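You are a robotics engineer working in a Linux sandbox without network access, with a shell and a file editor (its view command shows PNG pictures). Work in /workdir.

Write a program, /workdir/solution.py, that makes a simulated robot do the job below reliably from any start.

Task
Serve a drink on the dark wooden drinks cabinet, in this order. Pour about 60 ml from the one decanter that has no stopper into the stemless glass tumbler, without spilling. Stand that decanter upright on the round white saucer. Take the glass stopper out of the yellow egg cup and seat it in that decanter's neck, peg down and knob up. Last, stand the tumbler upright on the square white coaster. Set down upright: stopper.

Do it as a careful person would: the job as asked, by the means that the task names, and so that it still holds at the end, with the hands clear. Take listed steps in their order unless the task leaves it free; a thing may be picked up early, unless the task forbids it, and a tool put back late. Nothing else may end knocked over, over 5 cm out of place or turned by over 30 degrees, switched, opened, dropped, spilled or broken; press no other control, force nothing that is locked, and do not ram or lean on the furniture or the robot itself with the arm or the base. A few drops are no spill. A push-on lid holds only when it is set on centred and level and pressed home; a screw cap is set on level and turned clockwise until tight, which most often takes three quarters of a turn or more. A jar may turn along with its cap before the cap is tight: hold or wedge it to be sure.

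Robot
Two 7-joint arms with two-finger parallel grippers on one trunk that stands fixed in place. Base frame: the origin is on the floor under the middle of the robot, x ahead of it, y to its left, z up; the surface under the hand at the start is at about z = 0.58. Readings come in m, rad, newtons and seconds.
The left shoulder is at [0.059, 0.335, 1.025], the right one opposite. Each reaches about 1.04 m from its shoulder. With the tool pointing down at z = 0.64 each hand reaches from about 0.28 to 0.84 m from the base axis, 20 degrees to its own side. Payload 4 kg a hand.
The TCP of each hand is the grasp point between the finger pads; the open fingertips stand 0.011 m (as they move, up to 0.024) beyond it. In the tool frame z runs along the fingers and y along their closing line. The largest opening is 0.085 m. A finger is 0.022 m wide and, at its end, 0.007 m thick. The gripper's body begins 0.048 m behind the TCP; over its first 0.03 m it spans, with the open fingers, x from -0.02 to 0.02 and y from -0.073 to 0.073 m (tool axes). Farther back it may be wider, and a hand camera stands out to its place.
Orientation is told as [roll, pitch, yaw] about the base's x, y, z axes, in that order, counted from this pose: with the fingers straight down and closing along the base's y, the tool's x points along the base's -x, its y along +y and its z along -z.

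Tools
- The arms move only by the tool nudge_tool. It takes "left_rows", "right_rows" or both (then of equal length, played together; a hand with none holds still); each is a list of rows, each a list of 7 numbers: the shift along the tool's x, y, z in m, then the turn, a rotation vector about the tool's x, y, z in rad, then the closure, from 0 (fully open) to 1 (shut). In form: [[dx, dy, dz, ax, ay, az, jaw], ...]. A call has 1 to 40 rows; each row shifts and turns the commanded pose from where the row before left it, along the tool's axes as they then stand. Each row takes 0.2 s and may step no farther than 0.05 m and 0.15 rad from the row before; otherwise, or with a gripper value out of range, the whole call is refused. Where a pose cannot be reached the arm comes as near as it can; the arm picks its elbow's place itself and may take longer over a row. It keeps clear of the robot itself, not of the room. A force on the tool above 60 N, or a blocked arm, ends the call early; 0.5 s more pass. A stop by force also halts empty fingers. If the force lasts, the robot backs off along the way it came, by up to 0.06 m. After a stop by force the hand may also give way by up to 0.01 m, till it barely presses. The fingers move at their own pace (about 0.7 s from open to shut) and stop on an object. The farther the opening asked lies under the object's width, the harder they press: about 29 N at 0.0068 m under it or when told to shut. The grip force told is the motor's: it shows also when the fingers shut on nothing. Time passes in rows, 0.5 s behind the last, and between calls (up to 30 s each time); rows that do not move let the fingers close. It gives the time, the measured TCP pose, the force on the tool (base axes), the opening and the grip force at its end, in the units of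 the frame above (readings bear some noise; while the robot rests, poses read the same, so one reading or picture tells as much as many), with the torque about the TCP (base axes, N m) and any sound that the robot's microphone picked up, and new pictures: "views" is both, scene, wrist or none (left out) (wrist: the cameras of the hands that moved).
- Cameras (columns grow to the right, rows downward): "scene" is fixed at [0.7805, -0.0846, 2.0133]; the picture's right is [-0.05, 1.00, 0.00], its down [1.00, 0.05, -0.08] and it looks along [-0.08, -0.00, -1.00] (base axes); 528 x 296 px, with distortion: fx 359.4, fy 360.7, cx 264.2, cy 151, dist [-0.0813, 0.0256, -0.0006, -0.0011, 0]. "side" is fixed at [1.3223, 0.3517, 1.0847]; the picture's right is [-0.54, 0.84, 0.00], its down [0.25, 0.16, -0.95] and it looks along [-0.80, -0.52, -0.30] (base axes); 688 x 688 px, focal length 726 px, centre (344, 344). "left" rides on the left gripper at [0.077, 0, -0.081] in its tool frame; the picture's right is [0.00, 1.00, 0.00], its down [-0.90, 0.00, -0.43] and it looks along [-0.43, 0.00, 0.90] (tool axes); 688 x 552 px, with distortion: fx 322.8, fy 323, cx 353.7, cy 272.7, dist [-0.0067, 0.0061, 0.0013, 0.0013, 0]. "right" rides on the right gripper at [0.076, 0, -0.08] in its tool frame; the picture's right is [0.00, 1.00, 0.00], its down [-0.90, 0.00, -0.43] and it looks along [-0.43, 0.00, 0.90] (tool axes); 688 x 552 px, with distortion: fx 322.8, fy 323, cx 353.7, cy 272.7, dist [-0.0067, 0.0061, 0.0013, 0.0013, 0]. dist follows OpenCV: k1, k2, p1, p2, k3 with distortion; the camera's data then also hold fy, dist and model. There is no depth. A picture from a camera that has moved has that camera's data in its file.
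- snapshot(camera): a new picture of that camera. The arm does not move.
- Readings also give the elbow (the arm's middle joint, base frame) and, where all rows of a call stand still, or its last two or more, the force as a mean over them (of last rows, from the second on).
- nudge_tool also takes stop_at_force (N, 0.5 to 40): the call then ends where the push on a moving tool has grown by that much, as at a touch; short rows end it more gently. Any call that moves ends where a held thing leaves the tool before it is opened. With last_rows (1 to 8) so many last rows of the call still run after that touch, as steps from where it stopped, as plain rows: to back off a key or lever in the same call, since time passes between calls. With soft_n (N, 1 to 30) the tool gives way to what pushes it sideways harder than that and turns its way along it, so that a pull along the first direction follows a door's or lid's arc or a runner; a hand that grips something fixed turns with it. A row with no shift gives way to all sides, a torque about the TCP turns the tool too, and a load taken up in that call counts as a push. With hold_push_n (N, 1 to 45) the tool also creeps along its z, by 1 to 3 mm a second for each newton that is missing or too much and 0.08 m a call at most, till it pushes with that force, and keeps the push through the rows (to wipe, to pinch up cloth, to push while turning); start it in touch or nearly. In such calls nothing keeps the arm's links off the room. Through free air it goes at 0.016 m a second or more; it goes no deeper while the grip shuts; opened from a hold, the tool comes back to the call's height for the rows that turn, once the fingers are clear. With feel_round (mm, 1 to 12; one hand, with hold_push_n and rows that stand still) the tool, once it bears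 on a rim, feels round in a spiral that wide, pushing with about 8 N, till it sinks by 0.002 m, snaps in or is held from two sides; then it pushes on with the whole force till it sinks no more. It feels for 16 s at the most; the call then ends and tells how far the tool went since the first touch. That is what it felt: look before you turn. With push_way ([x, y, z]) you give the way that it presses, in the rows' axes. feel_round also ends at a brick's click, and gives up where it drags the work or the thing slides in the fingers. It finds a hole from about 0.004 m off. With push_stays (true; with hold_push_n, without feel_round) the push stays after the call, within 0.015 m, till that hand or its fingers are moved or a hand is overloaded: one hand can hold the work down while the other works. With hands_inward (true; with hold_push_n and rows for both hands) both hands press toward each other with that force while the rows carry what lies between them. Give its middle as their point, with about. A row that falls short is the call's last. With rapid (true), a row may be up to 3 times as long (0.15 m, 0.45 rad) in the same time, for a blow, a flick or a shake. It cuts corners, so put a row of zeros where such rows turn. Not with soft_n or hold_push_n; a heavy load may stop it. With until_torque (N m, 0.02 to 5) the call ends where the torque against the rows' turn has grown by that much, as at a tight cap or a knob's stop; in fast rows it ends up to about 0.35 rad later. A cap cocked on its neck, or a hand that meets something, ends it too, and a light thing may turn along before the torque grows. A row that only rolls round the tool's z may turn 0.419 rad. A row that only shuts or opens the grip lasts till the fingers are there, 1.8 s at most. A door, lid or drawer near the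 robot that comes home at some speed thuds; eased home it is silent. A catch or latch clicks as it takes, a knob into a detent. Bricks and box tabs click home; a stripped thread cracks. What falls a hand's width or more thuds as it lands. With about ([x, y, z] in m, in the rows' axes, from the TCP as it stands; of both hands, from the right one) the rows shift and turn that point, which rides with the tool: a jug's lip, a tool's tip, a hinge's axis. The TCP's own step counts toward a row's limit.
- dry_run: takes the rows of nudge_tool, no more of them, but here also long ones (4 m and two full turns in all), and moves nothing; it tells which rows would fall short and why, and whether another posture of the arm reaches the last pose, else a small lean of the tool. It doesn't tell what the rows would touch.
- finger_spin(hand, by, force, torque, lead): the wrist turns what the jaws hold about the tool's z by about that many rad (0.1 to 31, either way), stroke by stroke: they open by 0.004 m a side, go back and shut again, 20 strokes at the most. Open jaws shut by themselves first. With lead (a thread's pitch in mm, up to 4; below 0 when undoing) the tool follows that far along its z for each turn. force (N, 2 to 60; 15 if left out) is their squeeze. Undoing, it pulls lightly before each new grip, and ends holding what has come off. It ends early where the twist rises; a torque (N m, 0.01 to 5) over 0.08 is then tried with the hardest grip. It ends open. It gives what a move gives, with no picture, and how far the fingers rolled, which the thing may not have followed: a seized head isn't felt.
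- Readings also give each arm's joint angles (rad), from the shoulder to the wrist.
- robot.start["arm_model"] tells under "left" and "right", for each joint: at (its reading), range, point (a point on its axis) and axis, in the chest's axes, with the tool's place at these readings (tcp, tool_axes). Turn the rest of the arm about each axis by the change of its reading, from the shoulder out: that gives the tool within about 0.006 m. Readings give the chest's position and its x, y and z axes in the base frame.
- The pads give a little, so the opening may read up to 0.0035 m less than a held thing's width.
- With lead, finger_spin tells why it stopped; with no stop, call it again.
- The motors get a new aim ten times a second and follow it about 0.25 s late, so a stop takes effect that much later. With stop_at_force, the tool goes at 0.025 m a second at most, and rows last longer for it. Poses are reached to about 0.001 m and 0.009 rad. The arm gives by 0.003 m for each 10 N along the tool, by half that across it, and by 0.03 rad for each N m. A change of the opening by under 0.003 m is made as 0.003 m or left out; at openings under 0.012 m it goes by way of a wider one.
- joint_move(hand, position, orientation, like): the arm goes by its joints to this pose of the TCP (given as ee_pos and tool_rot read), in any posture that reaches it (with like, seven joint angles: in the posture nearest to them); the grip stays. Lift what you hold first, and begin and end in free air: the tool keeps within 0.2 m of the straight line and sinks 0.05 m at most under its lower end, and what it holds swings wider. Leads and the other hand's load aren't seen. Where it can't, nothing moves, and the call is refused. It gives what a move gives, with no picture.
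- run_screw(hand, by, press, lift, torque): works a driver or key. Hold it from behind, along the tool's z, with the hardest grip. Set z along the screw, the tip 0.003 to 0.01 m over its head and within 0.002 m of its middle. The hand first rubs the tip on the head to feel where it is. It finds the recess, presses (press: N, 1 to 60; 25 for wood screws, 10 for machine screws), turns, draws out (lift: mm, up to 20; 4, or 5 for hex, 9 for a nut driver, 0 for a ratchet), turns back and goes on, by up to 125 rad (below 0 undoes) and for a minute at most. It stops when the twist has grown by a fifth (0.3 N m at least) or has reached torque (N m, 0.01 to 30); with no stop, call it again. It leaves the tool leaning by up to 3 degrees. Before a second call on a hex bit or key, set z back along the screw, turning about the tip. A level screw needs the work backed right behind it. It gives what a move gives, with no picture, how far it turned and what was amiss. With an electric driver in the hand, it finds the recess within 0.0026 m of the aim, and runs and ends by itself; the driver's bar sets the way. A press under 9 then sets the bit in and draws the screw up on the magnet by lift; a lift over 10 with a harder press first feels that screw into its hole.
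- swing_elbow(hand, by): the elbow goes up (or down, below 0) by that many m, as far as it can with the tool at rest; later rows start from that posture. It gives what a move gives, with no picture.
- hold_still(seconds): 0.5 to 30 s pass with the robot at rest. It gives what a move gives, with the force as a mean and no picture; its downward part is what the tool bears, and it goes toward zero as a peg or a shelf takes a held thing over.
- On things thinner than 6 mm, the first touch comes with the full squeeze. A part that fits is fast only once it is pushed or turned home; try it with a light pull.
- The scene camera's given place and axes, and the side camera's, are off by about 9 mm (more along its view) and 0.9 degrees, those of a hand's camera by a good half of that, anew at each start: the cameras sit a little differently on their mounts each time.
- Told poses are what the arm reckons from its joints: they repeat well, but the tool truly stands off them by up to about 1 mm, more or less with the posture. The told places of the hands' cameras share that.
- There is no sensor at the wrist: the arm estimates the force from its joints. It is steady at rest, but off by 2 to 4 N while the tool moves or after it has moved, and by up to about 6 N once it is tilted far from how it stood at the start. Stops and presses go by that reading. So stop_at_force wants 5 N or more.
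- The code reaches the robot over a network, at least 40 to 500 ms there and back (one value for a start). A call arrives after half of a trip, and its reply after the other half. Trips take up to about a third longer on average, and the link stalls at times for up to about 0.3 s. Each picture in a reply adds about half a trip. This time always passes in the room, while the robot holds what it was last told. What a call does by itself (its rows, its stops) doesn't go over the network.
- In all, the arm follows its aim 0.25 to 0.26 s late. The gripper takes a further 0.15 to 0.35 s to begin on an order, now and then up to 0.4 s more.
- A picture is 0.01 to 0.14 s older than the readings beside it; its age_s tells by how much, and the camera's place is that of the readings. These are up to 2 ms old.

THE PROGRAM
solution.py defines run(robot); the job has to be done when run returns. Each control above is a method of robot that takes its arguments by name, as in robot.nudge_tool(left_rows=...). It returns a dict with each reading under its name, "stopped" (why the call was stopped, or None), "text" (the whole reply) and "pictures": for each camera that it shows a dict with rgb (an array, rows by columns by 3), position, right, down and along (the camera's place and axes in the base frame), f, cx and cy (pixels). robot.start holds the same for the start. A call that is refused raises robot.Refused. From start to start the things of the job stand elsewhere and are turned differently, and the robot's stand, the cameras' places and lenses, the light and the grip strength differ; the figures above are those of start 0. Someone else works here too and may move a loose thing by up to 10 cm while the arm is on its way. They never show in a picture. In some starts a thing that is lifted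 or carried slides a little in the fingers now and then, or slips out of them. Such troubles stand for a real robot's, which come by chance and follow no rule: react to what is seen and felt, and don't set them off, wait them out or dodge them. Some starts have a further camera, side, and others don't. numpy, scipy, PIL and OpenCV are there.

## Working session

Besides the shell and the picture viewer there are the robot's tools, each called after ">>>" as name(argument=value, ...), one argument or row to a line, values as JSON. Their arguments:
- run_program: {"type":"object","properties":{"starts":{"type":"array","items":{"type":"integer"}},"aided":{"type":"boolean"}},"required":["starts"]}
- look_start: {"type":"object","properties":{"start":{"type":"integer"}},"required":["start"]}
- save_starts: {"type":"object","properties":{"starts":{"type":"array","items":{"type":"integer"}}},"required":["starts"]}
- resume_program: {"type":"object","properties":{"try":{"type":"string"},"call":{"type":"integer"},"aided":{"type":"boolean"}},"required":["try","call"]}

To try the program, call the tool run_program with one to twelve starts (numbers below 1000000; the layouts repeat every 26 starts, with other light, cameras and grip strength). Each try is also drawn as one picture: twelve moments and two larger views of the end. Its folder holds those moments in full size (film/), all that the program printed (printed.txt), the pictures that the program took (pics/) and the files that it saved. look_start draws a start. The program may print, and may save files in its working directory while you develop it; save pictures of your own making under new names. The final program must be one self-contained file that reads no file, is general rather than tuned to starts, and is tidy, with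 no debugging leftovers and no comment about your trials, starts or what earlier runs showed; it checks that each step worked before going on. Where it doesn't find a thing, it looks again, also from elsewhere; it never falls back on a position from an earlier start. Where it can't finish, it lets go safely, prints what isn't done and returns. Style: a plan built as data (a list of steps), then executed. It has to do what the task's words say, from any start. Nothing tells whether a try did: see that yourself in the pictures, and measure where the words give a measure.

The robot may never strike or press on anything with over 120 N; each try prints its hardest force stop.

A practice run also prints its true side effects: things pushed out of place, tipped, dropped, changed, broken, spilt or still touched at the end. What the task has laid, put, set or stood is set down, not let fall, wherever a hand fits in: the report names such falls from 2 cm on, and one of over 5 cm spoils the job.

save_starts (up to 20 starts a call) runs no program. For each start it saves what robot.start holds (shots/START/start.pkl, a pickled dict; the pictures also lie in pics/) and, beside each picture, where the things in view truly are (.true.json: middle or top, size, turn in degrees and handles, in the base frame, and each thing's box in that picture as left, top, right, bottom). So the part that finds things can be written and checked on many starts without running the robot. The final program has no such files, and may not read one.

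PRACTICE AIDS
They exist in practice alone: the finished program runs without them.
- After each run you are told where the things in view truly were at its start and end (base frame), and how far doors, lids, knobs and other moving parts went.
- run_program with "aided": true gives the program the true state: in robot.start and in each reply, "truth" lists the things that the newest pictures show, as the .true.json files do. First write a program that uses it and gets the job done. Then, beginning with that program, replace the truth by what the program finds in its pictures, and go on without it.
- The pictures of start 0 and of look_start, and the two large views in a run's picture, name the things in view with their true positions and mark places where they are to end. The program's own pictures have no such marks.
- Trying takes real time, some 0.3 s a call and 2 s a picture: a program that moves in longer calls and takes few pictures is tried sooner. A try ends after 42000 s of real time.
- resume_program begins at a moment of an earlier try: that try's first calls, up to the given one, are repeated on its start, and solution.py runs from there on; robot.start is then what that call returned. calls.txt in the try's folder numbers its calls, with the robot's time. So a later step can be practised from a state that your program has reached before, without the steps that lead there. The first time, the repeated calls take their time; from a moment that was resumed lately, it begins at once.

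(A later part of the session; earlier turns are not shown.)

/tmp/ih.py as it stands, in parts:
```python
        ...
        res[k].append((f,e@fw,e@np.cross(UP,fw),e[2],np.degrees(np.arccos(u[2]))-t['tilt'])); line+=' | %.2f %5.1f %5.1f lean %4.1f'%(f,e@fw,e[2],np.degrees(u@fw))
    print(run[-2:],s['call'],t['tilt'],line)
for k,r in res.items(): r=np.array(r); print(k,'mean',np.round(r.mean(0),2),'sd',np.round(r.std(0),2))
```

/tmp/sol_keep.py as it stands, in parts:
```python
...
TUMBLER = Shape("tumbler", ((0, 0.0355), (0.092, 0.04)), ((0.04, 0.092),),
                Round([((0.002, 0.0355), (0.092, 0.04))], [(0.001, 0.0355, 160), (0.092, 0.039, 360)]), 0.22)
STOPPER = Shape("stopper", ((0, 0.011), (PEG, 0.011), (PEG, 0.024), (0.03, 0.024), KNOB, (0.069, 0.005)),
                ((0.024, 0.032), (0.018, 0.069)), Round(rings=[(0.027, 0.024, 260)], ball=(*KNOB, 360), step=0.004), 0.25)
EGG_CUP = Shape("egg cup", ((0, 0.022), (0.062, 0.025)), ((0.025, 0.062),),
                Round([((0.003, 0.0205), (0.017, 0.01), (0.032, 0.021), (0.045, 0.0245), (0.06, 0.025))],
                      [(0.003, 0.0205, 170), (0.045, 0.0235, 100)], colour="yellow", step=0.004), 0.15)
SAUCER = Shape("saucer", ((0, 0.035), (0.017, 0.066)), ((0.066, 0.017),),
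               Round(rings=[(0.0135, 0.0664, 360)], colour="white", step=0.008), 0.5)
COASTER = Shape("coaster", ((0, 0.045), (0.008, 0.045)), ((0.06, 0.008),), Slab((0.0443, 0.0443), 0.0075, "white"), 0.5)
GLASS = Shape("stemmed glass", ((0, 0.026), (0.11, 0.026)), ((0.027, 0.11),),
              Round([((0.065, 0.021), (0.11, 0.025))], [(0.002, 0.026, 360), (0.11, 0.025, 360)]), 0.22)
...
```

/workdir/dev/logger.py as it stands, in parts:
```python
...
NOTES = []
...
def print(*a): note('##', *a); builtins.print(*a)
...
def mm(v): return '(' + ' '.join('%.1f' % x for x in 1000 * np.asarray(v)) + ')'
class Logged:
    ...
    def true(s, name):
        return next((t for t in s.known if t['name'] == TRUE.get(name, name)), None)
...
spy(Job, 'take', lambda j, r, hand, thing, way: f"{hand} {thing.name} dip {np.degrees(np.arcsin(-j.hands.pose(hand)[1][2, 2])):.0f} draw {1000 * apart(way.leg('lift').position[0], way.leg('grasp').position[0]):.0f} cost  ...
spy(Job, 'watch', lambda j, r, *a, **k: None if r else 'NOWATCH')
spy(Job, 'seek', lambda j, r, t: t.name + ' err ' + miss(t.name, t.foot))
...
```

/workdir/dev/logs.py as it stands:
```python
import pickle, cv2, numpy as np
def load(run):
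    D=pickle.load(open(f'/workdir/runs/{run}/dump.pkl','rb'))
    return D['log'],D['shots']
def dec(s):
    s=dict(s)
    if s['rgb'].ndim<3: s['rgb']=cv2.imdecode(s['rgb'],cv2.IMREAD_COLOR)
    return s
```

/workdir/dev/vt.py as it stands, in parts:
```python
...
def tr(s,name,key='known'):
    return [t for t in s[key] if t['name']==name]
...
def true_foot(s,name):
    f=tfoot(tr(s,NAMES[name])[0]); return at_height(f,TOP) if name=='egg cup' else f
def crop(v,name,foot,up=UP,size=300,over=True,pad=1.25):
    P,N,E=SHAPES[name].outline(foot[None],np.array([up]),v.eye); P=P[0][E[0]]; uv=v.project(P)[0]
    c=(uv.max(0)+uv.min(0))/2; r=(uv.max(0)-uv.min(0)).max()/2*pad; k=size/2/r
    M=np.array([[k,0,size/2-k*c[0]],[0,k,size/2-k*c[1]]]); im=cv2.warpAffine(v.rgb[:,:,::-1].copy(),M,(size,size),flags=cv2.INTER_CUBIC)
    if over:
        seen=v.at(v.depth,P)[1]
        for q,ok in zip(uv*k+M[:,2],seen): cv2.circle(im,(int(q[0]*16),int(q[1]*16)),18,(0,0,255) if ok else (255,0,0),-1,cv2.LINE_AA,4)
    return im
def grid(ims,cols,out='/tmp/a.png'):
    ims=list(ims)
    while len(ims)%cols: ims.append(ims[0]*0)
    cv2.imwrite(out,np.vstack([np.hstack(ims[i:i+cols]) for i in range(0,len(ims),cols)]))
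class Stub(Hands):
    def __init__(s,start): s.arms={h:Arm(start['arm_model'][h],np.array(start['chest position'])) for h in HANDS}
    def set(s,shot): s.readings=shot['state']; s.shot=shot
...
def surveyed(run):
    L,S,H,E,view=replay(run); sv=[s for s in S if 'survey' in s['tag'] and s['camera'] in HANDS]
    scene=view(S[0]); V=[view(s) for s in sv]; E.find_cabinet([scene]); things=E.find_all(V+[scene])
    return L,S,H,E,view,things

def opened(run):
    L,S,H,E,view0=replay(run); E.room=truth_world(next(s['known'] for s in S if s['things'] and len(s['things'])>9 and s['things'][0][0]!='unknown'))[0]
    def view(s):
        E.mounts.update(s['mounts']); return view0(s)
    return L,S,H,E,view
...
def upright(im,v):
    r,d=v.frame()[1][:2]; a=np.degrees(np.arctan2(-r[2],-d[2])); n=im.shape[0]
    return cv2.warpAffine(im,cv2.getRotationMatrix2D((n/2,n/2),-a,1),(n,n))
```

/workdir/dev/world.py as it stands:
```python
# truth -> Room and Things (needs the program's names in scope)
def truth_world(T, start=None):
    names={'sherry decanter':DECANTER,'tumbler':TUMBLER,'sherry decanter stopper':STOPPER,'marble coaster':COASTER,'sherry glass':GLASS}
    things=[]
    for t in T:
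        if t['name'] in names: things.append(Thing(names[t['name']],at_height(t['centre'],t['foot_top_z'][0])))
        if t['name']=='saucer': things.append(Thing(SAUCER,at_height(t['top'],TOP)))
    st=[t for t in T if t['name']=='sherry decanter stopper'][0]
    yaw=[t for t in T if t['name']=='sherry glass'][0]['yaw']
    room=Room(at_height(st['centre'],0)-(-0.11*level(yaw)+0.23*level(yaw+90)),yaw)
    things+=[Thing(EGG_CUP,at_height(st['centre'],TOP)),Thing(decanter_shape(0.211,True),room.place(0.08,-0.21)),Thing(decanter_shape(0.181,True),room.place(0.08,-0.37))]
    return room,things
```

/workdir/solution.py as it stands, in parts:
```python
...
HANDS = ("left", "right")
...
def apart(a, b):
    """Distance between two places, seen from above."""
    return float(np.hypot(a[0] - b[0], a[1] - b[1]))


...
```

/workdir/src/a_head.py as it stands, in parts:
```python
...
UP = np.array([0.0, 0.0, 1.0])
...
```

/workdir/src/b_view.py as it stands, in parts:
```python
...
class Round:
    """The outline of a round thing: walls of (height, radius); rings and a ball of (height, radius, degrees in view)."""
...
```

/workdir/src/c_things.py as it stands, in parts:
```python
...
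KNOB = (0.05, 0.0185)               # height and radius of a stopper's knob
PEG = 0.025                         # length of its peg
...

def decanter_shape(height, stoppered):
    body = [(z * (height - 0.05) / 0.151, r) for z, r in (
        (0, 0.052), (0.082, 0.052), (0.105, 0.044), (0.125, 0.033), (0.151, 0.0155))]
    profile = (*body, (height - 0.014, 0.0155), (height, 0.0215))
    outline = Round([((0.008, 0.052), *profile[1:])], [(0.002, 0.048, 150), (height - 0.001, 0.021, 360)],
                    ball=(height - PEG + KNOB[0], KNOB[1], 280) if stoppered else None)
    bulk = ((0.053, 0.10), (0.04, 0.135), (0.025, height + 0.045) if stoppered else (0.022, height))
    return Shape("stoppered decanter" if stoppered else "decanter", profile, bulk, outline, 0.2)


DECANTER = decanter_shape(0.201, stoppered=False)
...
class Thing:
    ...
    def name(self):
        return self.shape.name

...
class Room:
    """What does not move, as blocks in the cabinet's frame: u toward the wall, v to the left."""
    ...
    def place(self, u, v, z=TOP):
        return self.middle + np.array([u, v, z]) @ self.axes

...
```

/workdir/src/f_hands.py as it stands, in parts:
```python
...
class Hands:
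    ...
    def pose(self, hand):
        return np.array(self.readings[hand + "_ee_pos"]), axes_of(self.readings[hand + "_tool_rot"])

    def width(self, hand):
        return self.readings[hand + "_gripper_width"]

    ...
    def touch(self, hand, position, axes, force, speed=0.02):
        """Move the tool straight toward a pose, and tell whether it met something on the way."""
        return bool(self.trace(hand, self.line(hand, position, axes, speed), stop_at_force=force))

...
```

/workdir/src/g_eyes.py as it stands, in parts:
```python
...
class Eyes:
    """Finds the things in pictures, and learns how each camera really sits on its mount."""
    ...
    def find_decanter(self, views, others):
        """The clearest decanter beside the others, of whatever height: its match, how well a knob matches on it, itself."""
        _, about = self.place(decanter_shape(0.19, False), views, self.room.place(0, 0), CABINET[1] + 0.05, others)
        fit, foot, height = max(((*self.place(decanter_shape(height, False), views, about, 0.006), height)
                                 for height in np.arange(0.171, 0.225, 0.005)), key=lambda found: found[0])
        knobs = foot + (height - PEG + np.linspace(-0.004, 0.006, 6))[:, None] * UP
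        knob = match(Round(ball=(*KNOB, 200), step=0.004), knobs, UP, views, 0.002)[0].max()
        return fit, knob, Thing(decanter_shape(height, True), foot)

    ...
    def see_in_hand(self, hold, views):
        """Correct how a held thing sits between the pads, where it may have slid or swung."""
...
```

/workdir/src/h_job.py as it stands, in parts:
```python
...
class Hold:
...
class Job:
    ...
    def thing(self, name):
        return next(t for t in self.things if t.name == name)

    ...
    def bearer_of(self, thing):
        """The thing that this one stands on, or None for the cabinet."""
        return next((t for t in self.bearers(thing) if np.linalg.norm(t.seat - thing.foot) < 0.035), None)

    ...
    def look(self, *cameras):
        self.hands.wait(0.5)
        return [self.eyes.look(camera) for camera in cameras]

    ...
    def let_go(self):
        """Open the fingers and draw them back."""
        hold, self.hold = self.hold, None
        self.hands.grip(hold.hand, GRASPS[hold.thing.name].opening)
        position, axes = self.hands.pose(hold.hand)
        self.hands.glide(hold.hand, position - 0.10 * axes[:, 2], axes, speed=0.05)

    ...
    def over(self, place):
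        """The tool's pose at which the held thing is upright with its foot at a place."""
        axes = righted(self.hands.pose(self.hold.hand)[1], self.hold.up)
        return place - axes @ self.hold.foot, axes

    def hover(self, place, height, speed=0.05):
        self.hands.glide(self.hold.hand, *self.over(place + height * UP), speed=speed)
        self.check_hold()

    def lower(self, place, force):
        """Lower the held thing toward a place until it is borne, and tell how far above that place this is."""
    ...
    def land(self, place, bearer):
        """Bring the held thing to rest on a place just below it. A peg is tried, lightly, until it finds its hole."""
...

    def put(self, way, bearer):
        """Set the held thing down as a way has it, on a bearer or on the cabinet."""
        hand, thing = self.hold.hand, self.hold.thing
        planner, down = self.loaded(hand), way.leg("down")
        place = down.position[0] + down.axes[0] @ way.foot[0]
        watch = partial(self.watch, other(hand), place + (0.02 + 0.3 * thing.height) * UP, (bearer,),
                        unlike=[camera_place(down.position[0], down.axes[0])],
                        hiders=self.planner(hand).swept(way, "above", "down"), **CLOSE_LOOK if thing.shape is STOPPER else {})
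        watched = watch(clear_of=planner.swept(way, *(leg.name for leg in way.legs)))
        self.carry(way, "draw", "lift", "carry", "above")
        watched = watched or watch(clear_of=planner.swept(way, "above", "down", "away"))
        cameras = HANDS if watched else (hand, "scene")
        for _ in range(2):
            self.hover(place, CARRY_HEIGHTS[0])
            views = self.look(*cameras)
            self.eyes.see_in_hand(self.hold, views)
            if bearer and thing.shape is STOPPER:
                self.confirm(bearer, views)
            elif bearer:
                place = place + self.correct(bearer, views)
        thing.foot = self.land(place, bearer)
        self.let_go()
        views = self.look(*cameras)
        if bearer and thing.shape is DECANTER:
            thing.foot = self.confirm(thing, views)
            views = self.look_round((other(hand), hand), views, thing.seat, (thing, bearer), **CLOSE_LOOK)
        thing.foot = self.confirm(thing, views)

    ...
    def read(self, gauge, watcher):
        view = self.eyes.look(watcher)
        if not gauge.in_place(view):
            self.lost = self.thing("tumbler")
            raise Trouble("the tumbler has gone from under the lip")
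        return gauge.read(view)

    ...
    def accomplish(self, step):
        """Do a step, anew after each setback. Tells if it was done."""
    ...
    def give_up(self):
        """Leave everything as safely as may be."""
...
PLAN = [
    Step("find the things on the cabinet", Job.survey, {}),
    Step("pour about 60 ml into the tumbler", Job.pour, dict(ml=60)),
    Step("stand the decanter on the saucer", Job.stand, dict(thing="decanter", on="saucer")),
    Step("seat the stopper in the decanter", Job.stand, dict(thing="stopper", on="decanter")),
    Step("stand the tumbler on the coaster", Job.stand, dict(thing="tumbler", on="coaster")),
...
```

```bash
cd /workdir && cat > /tmp/fa.py <<'EOF'
exec(open('/workdir/dev/vt.py').read())
np.set_printoptions(suppress=True,linewidth=200)
fd=Eyes.find_decanter; rec=[]
def spy(self,views,others):
    r=fd(self,views,others); rec.append('%.2f/%.2f/%.2f'%(r[0],r[1],self.place(DECANTER,views,r[2].foot,0.006)[0]-r[1])); return r
Eyes.find_decanter=spy
for run in sys.argv[1:]:
    rec.clear(); L,S,H,E,view,things=surveyed(run); s=[s for s in S if 'survey' in s['tag']][-1]
    print(run[-2:],' '.join(rec),'|',' '.join('%s(%.1f %.1f)'%(t.name[:3],*(1000*(t.foot-true_foot(s,t.name))[:2])) for t in things if t.name in('decanter','tumbler','saucer','stopper')),len(things),flush=True)
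EOF
R1="018_start62 018_start63 018_start64 018_start65 018_start66 018_start68"; R2="018_start69 014_start26 014_start29 014_start30 014_start33 014_start35 014_start48"
(python3 /tmp/fa.py $R1 > /tmp/o1 2>&1 & python3 /tmp/fa.py $R2 > /tmp/o2 2>&1; wait); cat /tmp/o1 /tmp/o2
python3 - <<'EOF'
p='/workdir/src/c_things.py'; s=open(p).read()
old=s[s.index('def decanter_shape'):s.index('    bulk = ((0.053')]
new='''def decanter_shape(height, stoppered):
    body = [(z * (height - 0.05) / 0.151, r) for z, r in (
        (0, 0.0515), (0.087, 0.0515), (0.1, 0.0475), (0.12, 0.0375), (0.151, 0.016))]
    profile = (*body, (height - 0.014, 0.016), (height, 0.0215))
    outline = Round([((0.011, 0.0515), *profile[1:])], [(0.006, 0.047, 150), (height - 0.001, 0.021, 360)],
                    ball=(height - PEG + KNOB[0], KNOB[1], 280) if stoppered else None)
'''
open(p,'w').write(s.replace(old,new))
EOF
echo new; (python3 /tmp/fa.py $R1 > /tmp/o1 2>&1 & python3 /tmp/fa.py $R2 > /tmp/o2 2>&1; wait); cat /tmp/o1 /tmp/o2
```

```text
62 0.39/0.06/0.34 0.34/0.42/-0.12 0.30/0.41/-0.21 0.10/-0.00/0.11 | sau(-1.7 0.1) dec(0.7 -2.0) sto(-1.4 -0.9) tum(-2.4 1.0) 11
63 0.44/0.11/0.32 0.33/0.38/-0.08 0.28/0.38/-0.17 0.09/0.07/0.01 | sau(-0.0 0.3) dec(-0.9 -1.2) sto(-1.3 -1.5) tum(-0.4 -0.5) 11
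64 0.38/0.06/0.32 0.28/0.08/0.16 0.35/0.40/-0.09 0.10/0.03/0.05 | sau(-2.0 0.3) dec(-2.1 -2.0) sto(-1.5 -1.1) tum(-1.6 -1.6) 11
65 0.36/0.17/0.19 0.28/0.35/-0.16 0.29/0.40/-0.13 0.10/0.01/0.10 | sau(0.6 -1.2) dec(1.1 -1.5) sto(0.4 -0.7) tum(0.7 -1.0) 11
66 0.38/0.07/0.31 0.31/0.32/-0.08 0.35/0.42/-0.09 0.13/0.13/-0.00 | sau(0.5 -0.4) dec(0.4 -3.0) sto(0.5 -1.5) tum(0.1 -2.8) 11
68 0.41/0.07/0.33 0.36/0.33/-0.01 0.32/0.46/-0.25 0.12/0.03/0.09 | sau(-1.4 0.5) dec(-3.5 1.4) sto(-2.4 0.1) tum(-2.5 2.3) 11
69 0.41/0.06/0.35 0.29/0.39/-0.14 0.33/0.42/-0.12 0.11/0.03/0.06 | sau(-0.3 2.0) dec(-0.6 1.4) sto(-1.7 1.0) tum(-0.9 1.1) 11
26 0.31/0.13/0.19 0.30/0.38/-0.11 0.27/0.30/-0.12 0.13/0.05/0.05 | sau(-0.8 -0.9) dec(-1.4 -1.1) sto(-1.8 -1.6) tum(-1.6 0.1) 11
29 0.35/0.11/0.25 0.29/0.28/-0.07 0.33/0.32/-0.03 0.12/-0.01/0.11 | sau(-1.2 0.2) dec(-1.2 -0.3) sto(0.1 -0.9) tum(0.5 -0.8) 11
30 0.36/0.06/0.30 0.32/0.39/-0.16 0.38/0.45/-0.12 0.15/0.04/0.08 | sau(0.2 -0.6) dec(1.0 -0.3) sto(0.7 -2.1) tum(1.1 -1.0) 11
33 0.41/0.07/0.34 0.34/0.32/-0.08 0.35/0.27/0.03 0.12/0.02/0.10 | sau(-0.7 -0.7) dec(-1.9 -2.7) sto(-1.0 -1.9) tum(-1.5 -0.9) 11
35 0.37/0.15/0.22 0.35/0.33/-0.02 0.28/0.28/-0.11 0.12/0.03/0.07 | sau(-0.8 -0.7) dec(-0.9 -2.6) sto(-0.2 -0.8) tum(-0.9 0.2) 11
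48 0.43/0.10/0.33 0.30/0.32/-0.11 0.33/0.39/-0.12 0.10/0.03/0.06 | sau(-0.1 1.0) dec(-0.8 0.0) sto(-0.5 -0.1) tum(0.0 0.2) 11
new
62 0.39/0.08/0.31 0.31/0.40/-0.11 0.30/0.35/-0.13 0.10/0.06/0.04 | sau(-2.2 0.7) dec(-2.8 -1.7) sto(-1.7 -0.5) tum(-2.6 1.6) 11
63 0.45/0.13/0.31 0.31/0.35/-0.07 0.25/0.34/-0.14 0.10/0.01/0.08 | sau(0.1 0.4) dec(-2.8 -0.8) sto(-1.3 -1.4) tum(-0.2 -0.3) 11
64 0.35/0.07/0.28 0.32/0.34/-0.06 0.28/0.21/0.03 0.10/-0.04/0.13 | sau(-1.8 0.6) dec(-3.9 -4.1) sto(-1.6 -1.2) tum(-1.6 -1.7) 11
65 0.37/0.18/0.19 0.27/0.39/-0.20 0.28/0.39/-0.14 0.10/-0.00/0.10 | sau(0.5 -1.2) dec(-1.7 -1.6) sto(0.4 -0.7) tum(0.7 -0.8) 11
66 0.34/0.40/-0.08 0.30/0.23/0.01 0.37/0.07/0.30 0.13/0.12/0.00 | sau(0.5 -0.6) dec(-0.8 -4.5) sto(0.4 -1.5) tum(-0.0 -3.0) 11
68 0.40/0.10/0.30 0.33/0.31/-0.01 0.31/0.41/-0.21 0.12/0.03/0.09 | sau(-1.3 0.6) dec(-5.0 1.0) sto(-2.4 0.2) tum(-2.4 2.4) 11
69 0.41/0.06/0.34 0.32/0.43/-0.13 0.26/0.39/-0.14 0.11/0.01/0.08 | sau(-0.4 1.9) dec(-3.1 1.3) sto(-1.5 1.1) tum(-0.9 1.2) 11
26 0.34/0.13/0.21 0.30/0.36/-0.10 0.27/0.31/-0.13 0.16/-0.01/0.14 | sau(-1.3 -0.4) dec(-3.6 -1.6) sto(-2.0 -1.5) tum(-1.8 0.4) 11
29 0.38/0.10/0.27 0.31/0.29/-0.01 0.28/0.27/-0.07 0.13/0.07/0.05 | sau(-1.4 0.3) dec(-2.1 -1.7) sto(0.2 -1.1) tum(0.4 -0.6) 11
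30 0.35/0.05/0.30 0.32/0.32/-0.08 0.36/0.45/-0.13 0.16/0.04/0.08 | sau(0.4 -0.6) dec(0.5 -2.3) sto(0.8 -2.1) tum(1.1 -1.1) 11
33 0.41/0.09/0.32 0.33/0.33/-0.09 0.33/0.26/0.02 0.12/0.08/0.04 | sau(-0.8 -0.7) dec(-3.8 -2.7) sto(-0.9 -1.9) tum(-1.4 -1.1) 11
35 0.36/0.14/0.22 0.32/0.31/-0.01 0.29/0.30/-0.11 0.11/0.02/0.07 | sau(-1.0 -0.2) dec(-3.2 -2.1) sto(-0.2 -0.6) tum(-1.0 0.5) 11
48 0.40/0.11/0.29 0.31/0.28/-0.00 0.29/0.32/-0.10 0.09/0.02/0.08 | sau(0.0 0.8) dec(-3.0 0.2) sto(-0.5 -0.1) tum(-0.2 0.1) 11
```

```bash
cd /workdir && python3 - <<'EOF'
s=open('/tmp/ih.py').read()
a=s.index("OUT={"); b=s.index("res={k")
s=s[:a]+"""W=[((0.011,0.0515),(0.087,0.0515),(0.1,0.0475),(0.12,0.0375),(0.151,0.016),(0.187,0.016),(0.2,0.0215))]
OUT={'%.3f %.4f %d'%r:Round(W,[r,(0.2,0.021,360)]) for r in ((0.002,0.048,150),(0.004,0.048,150),(0.003,0.047,150),(0.004,0.048,100))}
OUT['none']=Round(W,[(0.2,0.021,360)])
"""+s[b:].replace("    print(run[-2:],s['call'],t['tilt'],line)\n","")
open('/tmp/ih2.py','w').write(s)
EOF
python3 /tmp/ih2.py
sed -i 's/\[(0.006, 0.047, 150), (height/[(0.003, 0.0475, 150), (height/' src/c_things.py
R1="018_start62 018_start63 018_start64 018_start65 018_start66 018_start68"; R2="018_start69 014_start26 014_start29 014_start30 014_start33 014_start35 014_start48"
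(python3 /tmp/fa.py $R1 > /tmp/o1 2>&1 & python3 /tmp/fa.py $R2 > /tmp/o2 2>&1; wait); cat /tmp/o1 /tmp/o2 | sed 's/sto(.*//'
```

```text
0.002 0.0480 150 mean [ 0.27 -0.54 -0.05  2.04  0.18] sd [0.04 1.57 0.61 2.22 0.88]
0.004 0.0480 150 mean [ 0.29 -0.26 -0.05  1.04  0.08] sd [0.04 1.36 0.61 1.87 0.76]
0.003 0.0470 150 mean [ 0.29 -0.43 -0.05  1.13  0.15] sd [0.04 1.5  0.61 1.91 0.79]
0.004 0.0480 100 mean [ 0.29 -0.06 -0.05  0.78  0.14] sd [0.04 1.45 0.61 1.67 0.84]
none mean [ 0.29 -0.24 -0.04 -0.41  0.27] sd [0.04 1.61 0.61 2.68 0.96]
62 0.39/0.07/0.32 0.31/0.42/-0.13 0.29/0.40/-0.18 0.11/0.07/0.03 | sau(-1.7 0.3) dec(-0.4 -2.0) 
63 0.44/0.12/0.32 0.33/0.36/-0.07 0.26/0.35/-0.14 0.09/0.01/0.07 | sau(0.1 0.3) dec(-2.3 -0.7) 
64 0.37/0.07/0.30 0.33/0.40/-0.11 0.28/0.22/0.03 0.10/-0.04/0.13 | sau(-1.8 0.5) dec(-2.5 -2.9) 
65 0.37/0.20/0.17 0.29/0.37/-0.11 0.28/0.43/-0.24 0.10/0.02/0.08 | sau(0.6 -1.2) dec(-0.1 -1.9) 
66 0.34/0.28/0.05 0.37/0.07/0.31 0.30/0.19/0.06 0.13/0.12/0.00 | sau(0.6 -0.4) dec(-0.1 -3.9) 
68 0.39/0.09/0.30 0.35/0.38/-0.06 0.32/0.42/-0.21 0.12/0.03/0.09 | sau(-1.5 0.6) dec(-5.5 2.0) 
69 0.41/0.06/0.35 0.33/0.42/-0.13 0.27/0.39/-0.14 0.11/0.01/0.09 | sau(-0.3 2.0) dec(-1.8 1.6) 
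26 0.32/0.16/0.16 0.29/0.37/-0.11 0.28/0.32/-0.14 0.14/-0.01/0.12 | sau(-0.8 -1.0) dec(-1.9 -1.8) 
29 0.36/0.09/0.27 0.32/0.30/-0.01 0.28/0.28/-0.07 0.12/0.01/0.10 | sau(-1.7 0.1) dec(-1.3 -2.5) 
30 0.36/0.05/0.30 0.37/0.46/-0.13 0.31/0.42/-0.18 0.15/0.04/0.09 | sau(0.4 -0.5) dec(1.0 -1.8) 
33 0.40/0.09/0.31 0.33/0.33/-0.08 0.32/0.27/0.01 0.13/0.03/0.09 | sau(-0.8 -0.6) dec(-2.7 -2.7) 
35 0.36/0.15/0.22 0.34/0.33/-0.01 0.27/0.30/-0.12 0.11/0.00/0.10 | sau(-0.9 -0.4) dec(-2.3 -2.0) 
48 0.41/0.11/0.30 0.32/0.38/-0.10 0.29/0.32/-0.12 0.10/0.05/0.04 | sau(-0.0 0.9) dec(-2.0 0.1) 
```

```bash
cd /workdir && python3 - <<'EOF'
p='/workdir/src/c_things.py'; s=open(p).read()
old=s[s.index('def decanter_shape'):s.index('    bulk = ((0.053')]
new='''def decanter_shape(height, stoppered):
    body = [(z * (height - 0.05) / 0.151, r) for z, r in (
        (0, 0.052), (0.082, 0.052), (0.105, 0.044), (0.125, 0.033), (0.151, 0.0155))]
    profile = (*body, (height - 0.014, 0.0155), (height, 0.0215))
    outline = Round([((0.008, 0.052), *profile[1:])], [(0.002, 0.048, 150), (height - 0.001, 0.021, 360)],
                    ball=(height - PEG + KNOB[0], KNOB[1], 280) if stoppered else None)
'''
open(p,'w').write(s.replace(old,new))
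p='/workdir/src/g_eyes.py'; s=open(p).read()
old="""        knobs = foot + (height - PEG + np.linspace(-0.004, 0.006, 6))[:, None] * UP
"""
new="""        near = np.linspace(-0.003, 0.003, 3)
        knobs = foot + list(product(near, near, height - PEG + np.linspace(-0.006, 0.008, 8)))
"""
assert old in s; open(p,'w').write(s.replace(old,new))
EOF
R1="018_start62 018_start63 018_start64 018_start65 018_start66 018_start68"; R2="018_start69 014_start26 014_start29 014_start30 014_start33 014_start35 014_start48"
(python3 /tmp/fa.py $R1 > /tmp/o1 2>&1 & python3 /tmp/fa.py $R2 > /tmp/o2 2>&1; wait); cat /tmp/o1 /tmp/o2 | sed 's/|.*//'
```

```text
62 0.39/0.08/0.32 0.34/0.42/-0.12 0.30/0.41/-0.22 0.10/0.01/0.09 
63 0.44/0.15/0.28 0.33/0.38/-0.08 0.28/0.38/-0.17 0.09/0.07/0.01 
64 0.38/0.10/0.28 0.28/0.12/0.12 0.35/0.40/-0.09 0.10/0.08/0.00 
65 0.36/0.20/0.16 0.28/0.42/-0.23 0.29/0.40/-0.13 0.10/0.03/0.07 
66 0.38/0.09/0.29 0.31/0.36/-0.12 0.35/0.42/-0.09 0.13/0.14/-0.01 
68 0.41/0.09/0.31 0.36/0.37/-0.05 0.32/0.49/-0.28 0.12/0.04/0.08 
69 0.41/0.07/0.34 0.29/0.39/-0.14 0.33/0.42/-0.12 0.11/0.04/0.05 
26 0.31/0.19/0.12 0.30/0.38/-0.11 0.27/0.45/-0.27 0.13/0.06/0.04 
29 0.35/0.11/0.25 0.29/0.37/-0.16 0.33/0.32/-0.03 0.12/0.02/0.08 
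30 0.36/0.10/0.26 0.32/0.41/-0.18 0.38/0.45/-0.12 0.15/0.06/0.07 
33 0.41/0.11/0.29 0.34/0.43/-0.19 0.35/0.29/0.02 0.12/0.07/0.05 
35 0.37/0.16/0.21 0.35/0.34/-0.03 0.28/0.36/-0.19 0.12/0.04/0.06 
48 0.43/0.11/0.32 0.30/0.36/-0.15 0.33/0.39/-0.12 0.10/0.03/0.06 
```

```bash
cd /workdir && python3 - <<'EOF'
p='/workdir/src/g_eyes.py'; s=open(p).read()
new="""        knobs = foot + (height - PEG + np.linspace(-0.004, 0.006, 6))[:, None] * UP
"""
old="""        near = np.linspace(-0.003, 0.003, 3)
        knobs = foot + list(product(near, near, height - PEG + np.linspace(-0.006, 0.008, 8)))
"""
assert old in s; open(p,'w').write(s.replace(old,new))

p='/workdir/src/h_job.py'; s=open(p).read()
old="""        thing.foot = self.land(place, bearer)
        self.let_go()
"""
new="""        thing.foot = self.land(place, bearer)
        if bearer and bearer.shape is DECANTER:
            self.straighten(bearer)
        self.let_go()
"""
assert old in s; s=s.replace(old,new)
old="""    def put(self, way, bearer):
"""
new='''    def straighten(self, decanter):
        """With the peg in its neck, ease a decanter upright that leans in the hollow of the saucer."""
        stopper, saucer = self.hold.thing, self.bearer_of(decanter)
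        if saucer and apart(stopper.foot, saucer.foot) > 0.002:
            self.hover(stopper.foot, 0.002, speed=0.01)
            decanter.foot = saucer.seat
            stopper.foot = decanter.seat
            self.hands.touch(self.hold.hand, *self.over(stopper.foot + 0.002 * UP), force=8, speed=0.005)
            self.lower(stopper.foot, force=3)

    def put(self, way, bearer):
'''
s=s.replace(old,new); open(p,'w').write(s)
EOF
cat dev/world.py | head -30
cat > dev/resume.py <<'EOF'
# usage: resume.py RUN CALL FIRST_STEP LAST_STEP [extra code file]; writes solution.py
exec(open('/workdir/dev/vt.py').read())
import subprocess
run,call,a,b=sys.argv[1],int(sys.argv[2]),int(sys.argv[3]),int(sys.argv[4])
L,S,H,E,view=opened(run); s=[s for s in S if s['call']<=call][-1]; st={}
for l in L[:call+1]: st.update({k:v for k,v in l[3].items() if k not in('truth','text')})
clo={h:0.0 for h in HANDS}
for l in L[:call+1]:
    for h in HANDS:
        if h+'_rows' in l[2]: clo[h]=l[2][h+'_rows'][-1][-1]
STATE=dict(readings=st,things=s['things'],mounts=s['mounts'],hold=s['hold'],room=(E.room.middle,E.room.heading),closure=clo,known=s['known'])
subprocess.run(['/workdir/dev/build.sh','dev'])
open('/workdir/solution.py','a').write('''
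STATE = pickle.loads(%r)
def plain_run(robot):
    robot.start = {**STATE['readings'], **robot.start}; robot.known = STATE['known']; robot.state = {**STATE['readings'], **robot.state}
    job = Job(robot); job.room = job.eyes.room = Room(*STATE['room']); job.eyes.mounts.update(STATE['mounts']); job.hands.closure = STATE['closure']
    shapes = {x.name: x for x in (DECANTER, TUMBLER, STOPPER, EGG_CUP, SAUCER, COASTER, GLASS, decanter_shape(0.21, True))}
    job.things = [Thing(shapes[n], f) for n, f in STATE['things']]; job.poured = %d
    if STATE['hold']:
        h, n, foot, up = STATE['hold']; job.hold = Hold(h, job.thing(n), foot, up, job.hands.width(h), None, True)
%s
    for step in PLAN[%d:%d]:
        if not job.accomplish(step): job.give_up(); print('not done', step.text); break
    print('\\n'.join(NOTES))
'''%(pickle.dumps(STATE),60*(a>1),open(sys.argv[5]).read() if len(sys.argv)>5 else '',a,b+1))
EOF
python3 - <<'EOF'
p='/workdir/dev/logger.py'; s=open(p).read()
s=s.replace("spy(Job, 'watch'","""def lean(j):
    d, s, p = LOG.true('decanter'), LOG.true('saucer'), LOG.true('stopper')
    return f"dec {mm(np.subtract(d['centre'], s['top'])[:2])} tilt {d['tilt']} stopper {mm(np.subtract(p['centre'], s['top']))} tilt {p['tilt']} saucer {s['top'][:2]} {s.get('yaw')}"
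spy(Job, 'land', lambda j, r, place, b: b.shape is DECANTER and lean(j))
spy(Job, 'straighten', lambda j, r, d: lean(j))
spy(Job, 'watch'""")
open(p,'w').write(s)
EOF
python3 dev/resume.py 018_start65 241 3 3
```

```text
# truth -> Room and Things (needs the program's names in scope)
def truth_world(T, start=None):
    names={'sherry decanter':DECANTER,'tumbler':TUMBLER,'sherry decanter stopper':STOPPER,'marble coaster':COASTER,'sherry glass':GLASS}
    things=[]
    for t in T:
        if t['name'] in names: things.append(Thing(names[t['name']],at_height(t['centre'],t['foot_top_z'][0])))
        if t['name']=='saucer': things.append(Thing(SAUCER,at_height(t['top'],TOP)))
    st=[t for t in T if t['name']=='sherry decanter stopper'][0]
    yaw=[t for t in T if t['name']=='sherry glass'][0]['yaw']
    room=Room(at_height(st['centre'],0)-(-0.11*level(yaw)+0.23*level(yaw+90)),yaw)
    things+=[Thing(EGG_CUP,at_height(st['centre'],TOP)),Thing(decanter_shape(0.211,True),room.place(0.08,-0.21)),Thing(decanter_shape(0.181,True),room.place(0.08,-0.37))]
    return room,things
1910 solution.py
```

>>> resume_program(
  try="018_start65",
  call=241,
  aided=true,
)

```text
start 65: the program ran to its end; ended at 532 s after 53 calls; force stops 0; side effects: none; picture: runs/021_start65/film.png
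truly, at the start (base frame, m): sherry decanter middle [0.905, -0.069, 0.681], turned 23.0 degrees; tumbler middle [0.618, -0.042, 0.626], turned -81.0 degrees; saucer top [0.764, -0.222, 0.585], turned 3.0 degrees; sherry decanter stopper middle [0.714, -0.007, 0.651], turned -45.0 degrees; marble coaster middle [0.516, -0.147, 0.584], turned 117.0 degrees; brandy decanter stopper middle [0.538, -0.452, 0.801], turned -45.0 degrees; sherry glass middle [0.43, -0.249, 0.635], turned -45.0 degrees; port decanter stopper middle [0.424, -0.566, 0.771], turned -45.0 degrees; brandy decanter middle [0.538, -0.452, 0.686], turned -45.0 degrees; egg cup middle [0.714, -0.007, 0.611], turned -45.0 degrees
truly, at the end (base frame, m): sherry decanter middle [0.766, -0.227, 0.689], turned -4.0 degrees; tumbler middle [0.618, -0.042, 0.626], turned -81.0 degrees; saucer top [0.763, -0.226, 0.585], turned 4.0 degrees; sherry decanter stopper middle [0.773, -0.231, 0.798], turned -62.0 degrees; marble coaster middle [0.516, -0.147, 0.584], turned 117.0 degrees; brandy decanter stopper middle [0.538, -0.452, 0.801], turned -45.0 degrees; egg cup middle [0.714, -0.007, 0.611], turned -45.0 degrees; brandy decanter middle [0.538, -0.452, 0.686], turned -45.0 degrees; port decanter stopper middle [0.424, -0.566, 0.771], turned -45.0 degrees; sherry glass middle [0.833, 0.154, 0.635], turned -45.0 degrees; sherry glass middle [0.43, -0.249, 0.635], turned -45.0 degrees; blue-rimmed saucer middle [0.763, -0.226, 0.589], turned 4.0 degrees; port decanter middle [0.424, -0.566, 0.671], turned -45.0 degrees; sherry glass middle [0.331, -0.447, 0.635], turned -45.0 degrees; wine glass middle [0.686, -0.106, 0.407], turned -45.0 degrees; wine glass middle [0.771, -0.021, 0.407], turned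 -45.0 degrees
truly, parts that move: left glass slider slides from 0 (shut) to 360 (open) mm: 0 at the start, 0 to 0 on the way, 0 at the end
seat the stopper in the decanter: the stopper is not to be seen in its place
REFUSED 3 joint_move left [ 0.43  1.49  0.    1.42  0.49 -1.56 -0.11] it found no way there; nothing moved
REFUSED 3 joint_move left [ 0.97  1.54  0.45  1.54 -0.33 -1.55 -0.41] it found no way there; nothing moved
REFUSED 3 joint_move left [ 0.04  1.52 -0.44  1.65  0.87 -1.43  0.3 ] it found no way there; nothing moved
8 see_in_hand stopper 0.30 tilt 2.6 true 4 err (-0.3 0.1 0.5) w 0.0389
8 confirm decanter lr fit 0.27 shift (1.3 -1.9) err (5.5 -5.9) tilt 2
12 see_in_hand stopper 0.31 tilt 0.1 true 6 err (-1.4 -0.5 0.3) w 0.0389
12 confirm decanter lr fit 0.27 shift (1.6 -2.2) err (5.8 -6.2) tilt 2
16 lower 9.6
21 lower 9.8
24 lower 4.9
24 land dec (3.0 -1.0) tilt 4 stopper (5.0 -2.0 216.0) tilt 6 saucer [0.763, -0.226] 4.0
27 lower 4.6
27 straighten dec (1.0 0.0) tilt 3 stopper (0.0 -1.0 216.0) tilt 6 saucer [0.763, -0.226] 4.0
## seat the stopper in the decanter: the stopper is not to be seen in its place
47 seek stopper err (-0.2 -0.8) tilt 4
```

```bash
cd /workdir && python3 - <<'EOF'
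p='/workdir/src/h_job.py'; s=open(p).read()
s=s.replace("""        if bearer and bearer.shape is DECANTER:
            self.straighten(bearer)
""","")
a=s.index("    def straighten"); b=s.index("    def put(")
s=s[:a]+s[b:]; open(p,'w').write(s)
p='/workdir/dev/logger.py'; s=open(p).read()
s=s.replace("spy(Job, 'straighten', lambda j, r, d: lean(j))\n",""); open(p,'w').write(s)
EOF
grep -c straighten src/*.py dev/logger.py
cat > /tmp/is.py <<'EOF'
exec(open('/workdir/dev/vt.py').read())
np.set_printoptions(suppress=True,linewidth=200)
import os
from types import SimpleNamespace as NS
if not os.path.exists('/tmp/is.pkl'):
    C=[]
    for run in '018_start62 018_start63 018_start64 018_start65 018_start66 018_start68 018_start69 014_start26 014_start29 014_start30 014_start33 014_start35 014_start48'.split():
        L,S=logs.load(run); ss=[s for s in S if s['hold'] and s['hold'][1]=='stopper' and 'put' in s['tag']]
        C+=[(run,L[0][3]['arm_model'],L[0][3]['chest position'],ss[i:i+2]) for i in range(0,len(ss),2)]
    pickle.dump(C,open('/tmp/is.pkl','wb'))
C=pickle.load(open('/tmp/is.pkl','rb')); ims=[]
for k,(run,am,ch,ss) in enumerate(C):
    H=Stub({'arm_model':am,'chest position':ch}); E=Eyes(H); V=[]
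    for s in ss:
        E.mounts.update(s['mounts']); H.set(s); V.append(E.look(s['camera']))
    t=tr(s,'sherry decanter stopper')[0]; h,_,foot,up=s['hold']; p,R=H.pose(h)
    hold=NS(hand=h,foot=foot,up=up,thing=NS(shape=STOPPER)); f=E.see_in_hand(hold,V); u=R@hold.up
    c=(np.array(t['centre'])-p)@R*1000
    print(run[-2:],s['call'],'dip %.0f'%np.degrees(np.arcsin(-R[2,2])),'true',t['tilt'],'est %.1f'%np.degrees(np.arccos(u[2])),'fit %.2f'%f,'centre in tool',np.round(c,1),'err',np.round((p+R@hold.foot+0.0345*u-t['centre'])@R*1000,1),'w',H.width(h))
    if k%2 and len(ims)<24:
        for v in sorted(V,key=lambda v:v.camera!=h):
            im=upright(crop(v,'stopper',p+R@hold.foot,u,size=260,pad=1.9),v); cv2.putText(im,'%s true %d'%(run[-2:],t['tilt']),(3,14),0,0.5,(0,255,255)); ims.append(im)
grid(ims,6)
EOF
python3 /tmp/is.py
```

```text
src/a_head.py:0
src/b_view.py:0
src/c_things.py:0
src/d_arm.py:0
src/e_plan.py:0
src/f_hands.py:0
src/g_eyes.py:0
src/h_job.py:0
dev/logger.py:0
62 196 dip 30 true 0 est 3.1 fit 0.39 centre in tool [-13.4   1.1  14. ] err [ 1.4 -1.1  0.8] w 0.0396
62 200 dip 33 true 3 est 0.3 fit 0.39 centre in tool [-13.1   0.6  14.5] err [ 0.6 -0.6  0.6] w 0.0396
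63 179 dip 50 true 6 est 3.4 fit 0.36 centre in tool [-14.    0.1  16.7] err [-1.4 -0.1  0.7] w 0.0396
63 183 dip 53 true 3 est 2.9 fit 0.38 centre in tool [-14.5  -0.2  16.5] err [-0.2  0.2  0.7] w 0.0396
64 226 dip 70 true 0 est 9.7 fit 0.38 centre in tool [-5.6  0.3 21.8] err [-1.8 -0.3 -0.9] w 0.0395
64 230 dip 60 true 10 est 7.0 fit 0.34 centre in tool [-4.9 -0.2 21.4] err [-1.5  0.2  0.6] w 0.0395
65 237 dip 50 true 8 est 5.0 fit 0.29 centre in tool [-22.6  -0.3  26.6] err [ 2.5  0.3 -2.1] w 0.0389
65 241 dip 54 true 4 est 2.2 fit 0.32 centre in tool [-23.3  -0.3  26.9] err [-0.8  0.3  0.5] w 0.0389
66 205 dip 88 true 1 est 0.5 fit 0.41 centre in tool [-0.9 -0.5 19.9] err [0.2 0.5 1. ] w 0.0396
66 209 dip 88 true 1 est 0.3 fit 0.42 centre in tool [-0.9 -0.3 20.3] err [0.1 0.3 0.2] w 0.0396
68 217 dip 70 true 3 est 4.7 fit 0.34 centre in tool [-8.   0.5 20.1] err [-1.7 -0.5  2.1] w 0.0396
68 221 dip 74 true 1 est 0.4 fit 0.34 centre in tool [-7.7  0.3 20.4] err [-2.4 -0.3  2.3] w 0.0396
69 186 dip 50 true 0 est 6.5 fit 0.31 centre in tool [-11.1   0.8  17.6] err [-2.6 -0.8  2.7] w 0.0396
69 190 dip 44 true 6 est 2.5 fit 0.36 centre in tool [-10.7   0.6  18. ] err [-1.6 -0.6  2.1] w 0.0396
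26 323 dip 50 true 0 est 0.2 fit 0.37 centre in tool [-10.8   1.2  19.2] err [-1.3 -1.2  1.3] w 0.0396
26 327 dip 50 true 0 est 0.6 fit 0.41 centre in tool [-10.5   1.4  19.4] err [ 0.1 -1.4  1.8] w 0.0396
29 208 dip 30 true 2 est 8.8 fit 0.31 centre in tool [-16.8  -0.1  14.3] err [1.3 0.1 2. ] w 0.0396
29 212 dip 39 true 6 est 0.5 fit 0.30 centre in tool [-16.9  -0.4  14.7] err [ 4.4  0.4 -1.1] w 0.0396
30 185 dip 30 true 7 est 8.6 fit 0.35 centre in tool [-21.2  -0.   11.4] err [-1.3  0.   2.1] w 0.0395
30 189 dip 39 true 1 est 4.2 fit 0.23 centre in tool [-21.5   0.   11. ] err [-16.6  -0.    7.2] w 0.0395
33 261 dip 30 true 0 est 1.6 fit 0.43 centre in tool [-13.2  -1.4  16.2] err [-1.1  1.4  0.7] w 0.0398
33 265 dip 32 true 2 est 0.3 fit 0.38 centre in tool [-12.7  -1.3  15.8] err [-1.8  1.3  0.9] w 0.0398
35 189 dip 30 true 0 est 2.4 fit 0.39 centre in tool [-14.3  -0.4  13.8] err [0.5 0.4 1.4] w 0.0396
35 193 dip 32 true 2 est 1.1 fit 0.38 centre in tool [-14.2   0.   14.6] err [ 1.  -0.   0.1] w 0.0396
48 232 dip 50 true 5 est 2.0 fit 0.34 centre in tool [-16.3   0.7  19.1] err [-0.3 -0.7  0.3] w 0.0396
48 236 dip 52 true 3 est 3.3 fit 0.35 centre in tool [-15.3   0.7  19.3] err [-1.  -0.7  1. ] w 0.0396
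```

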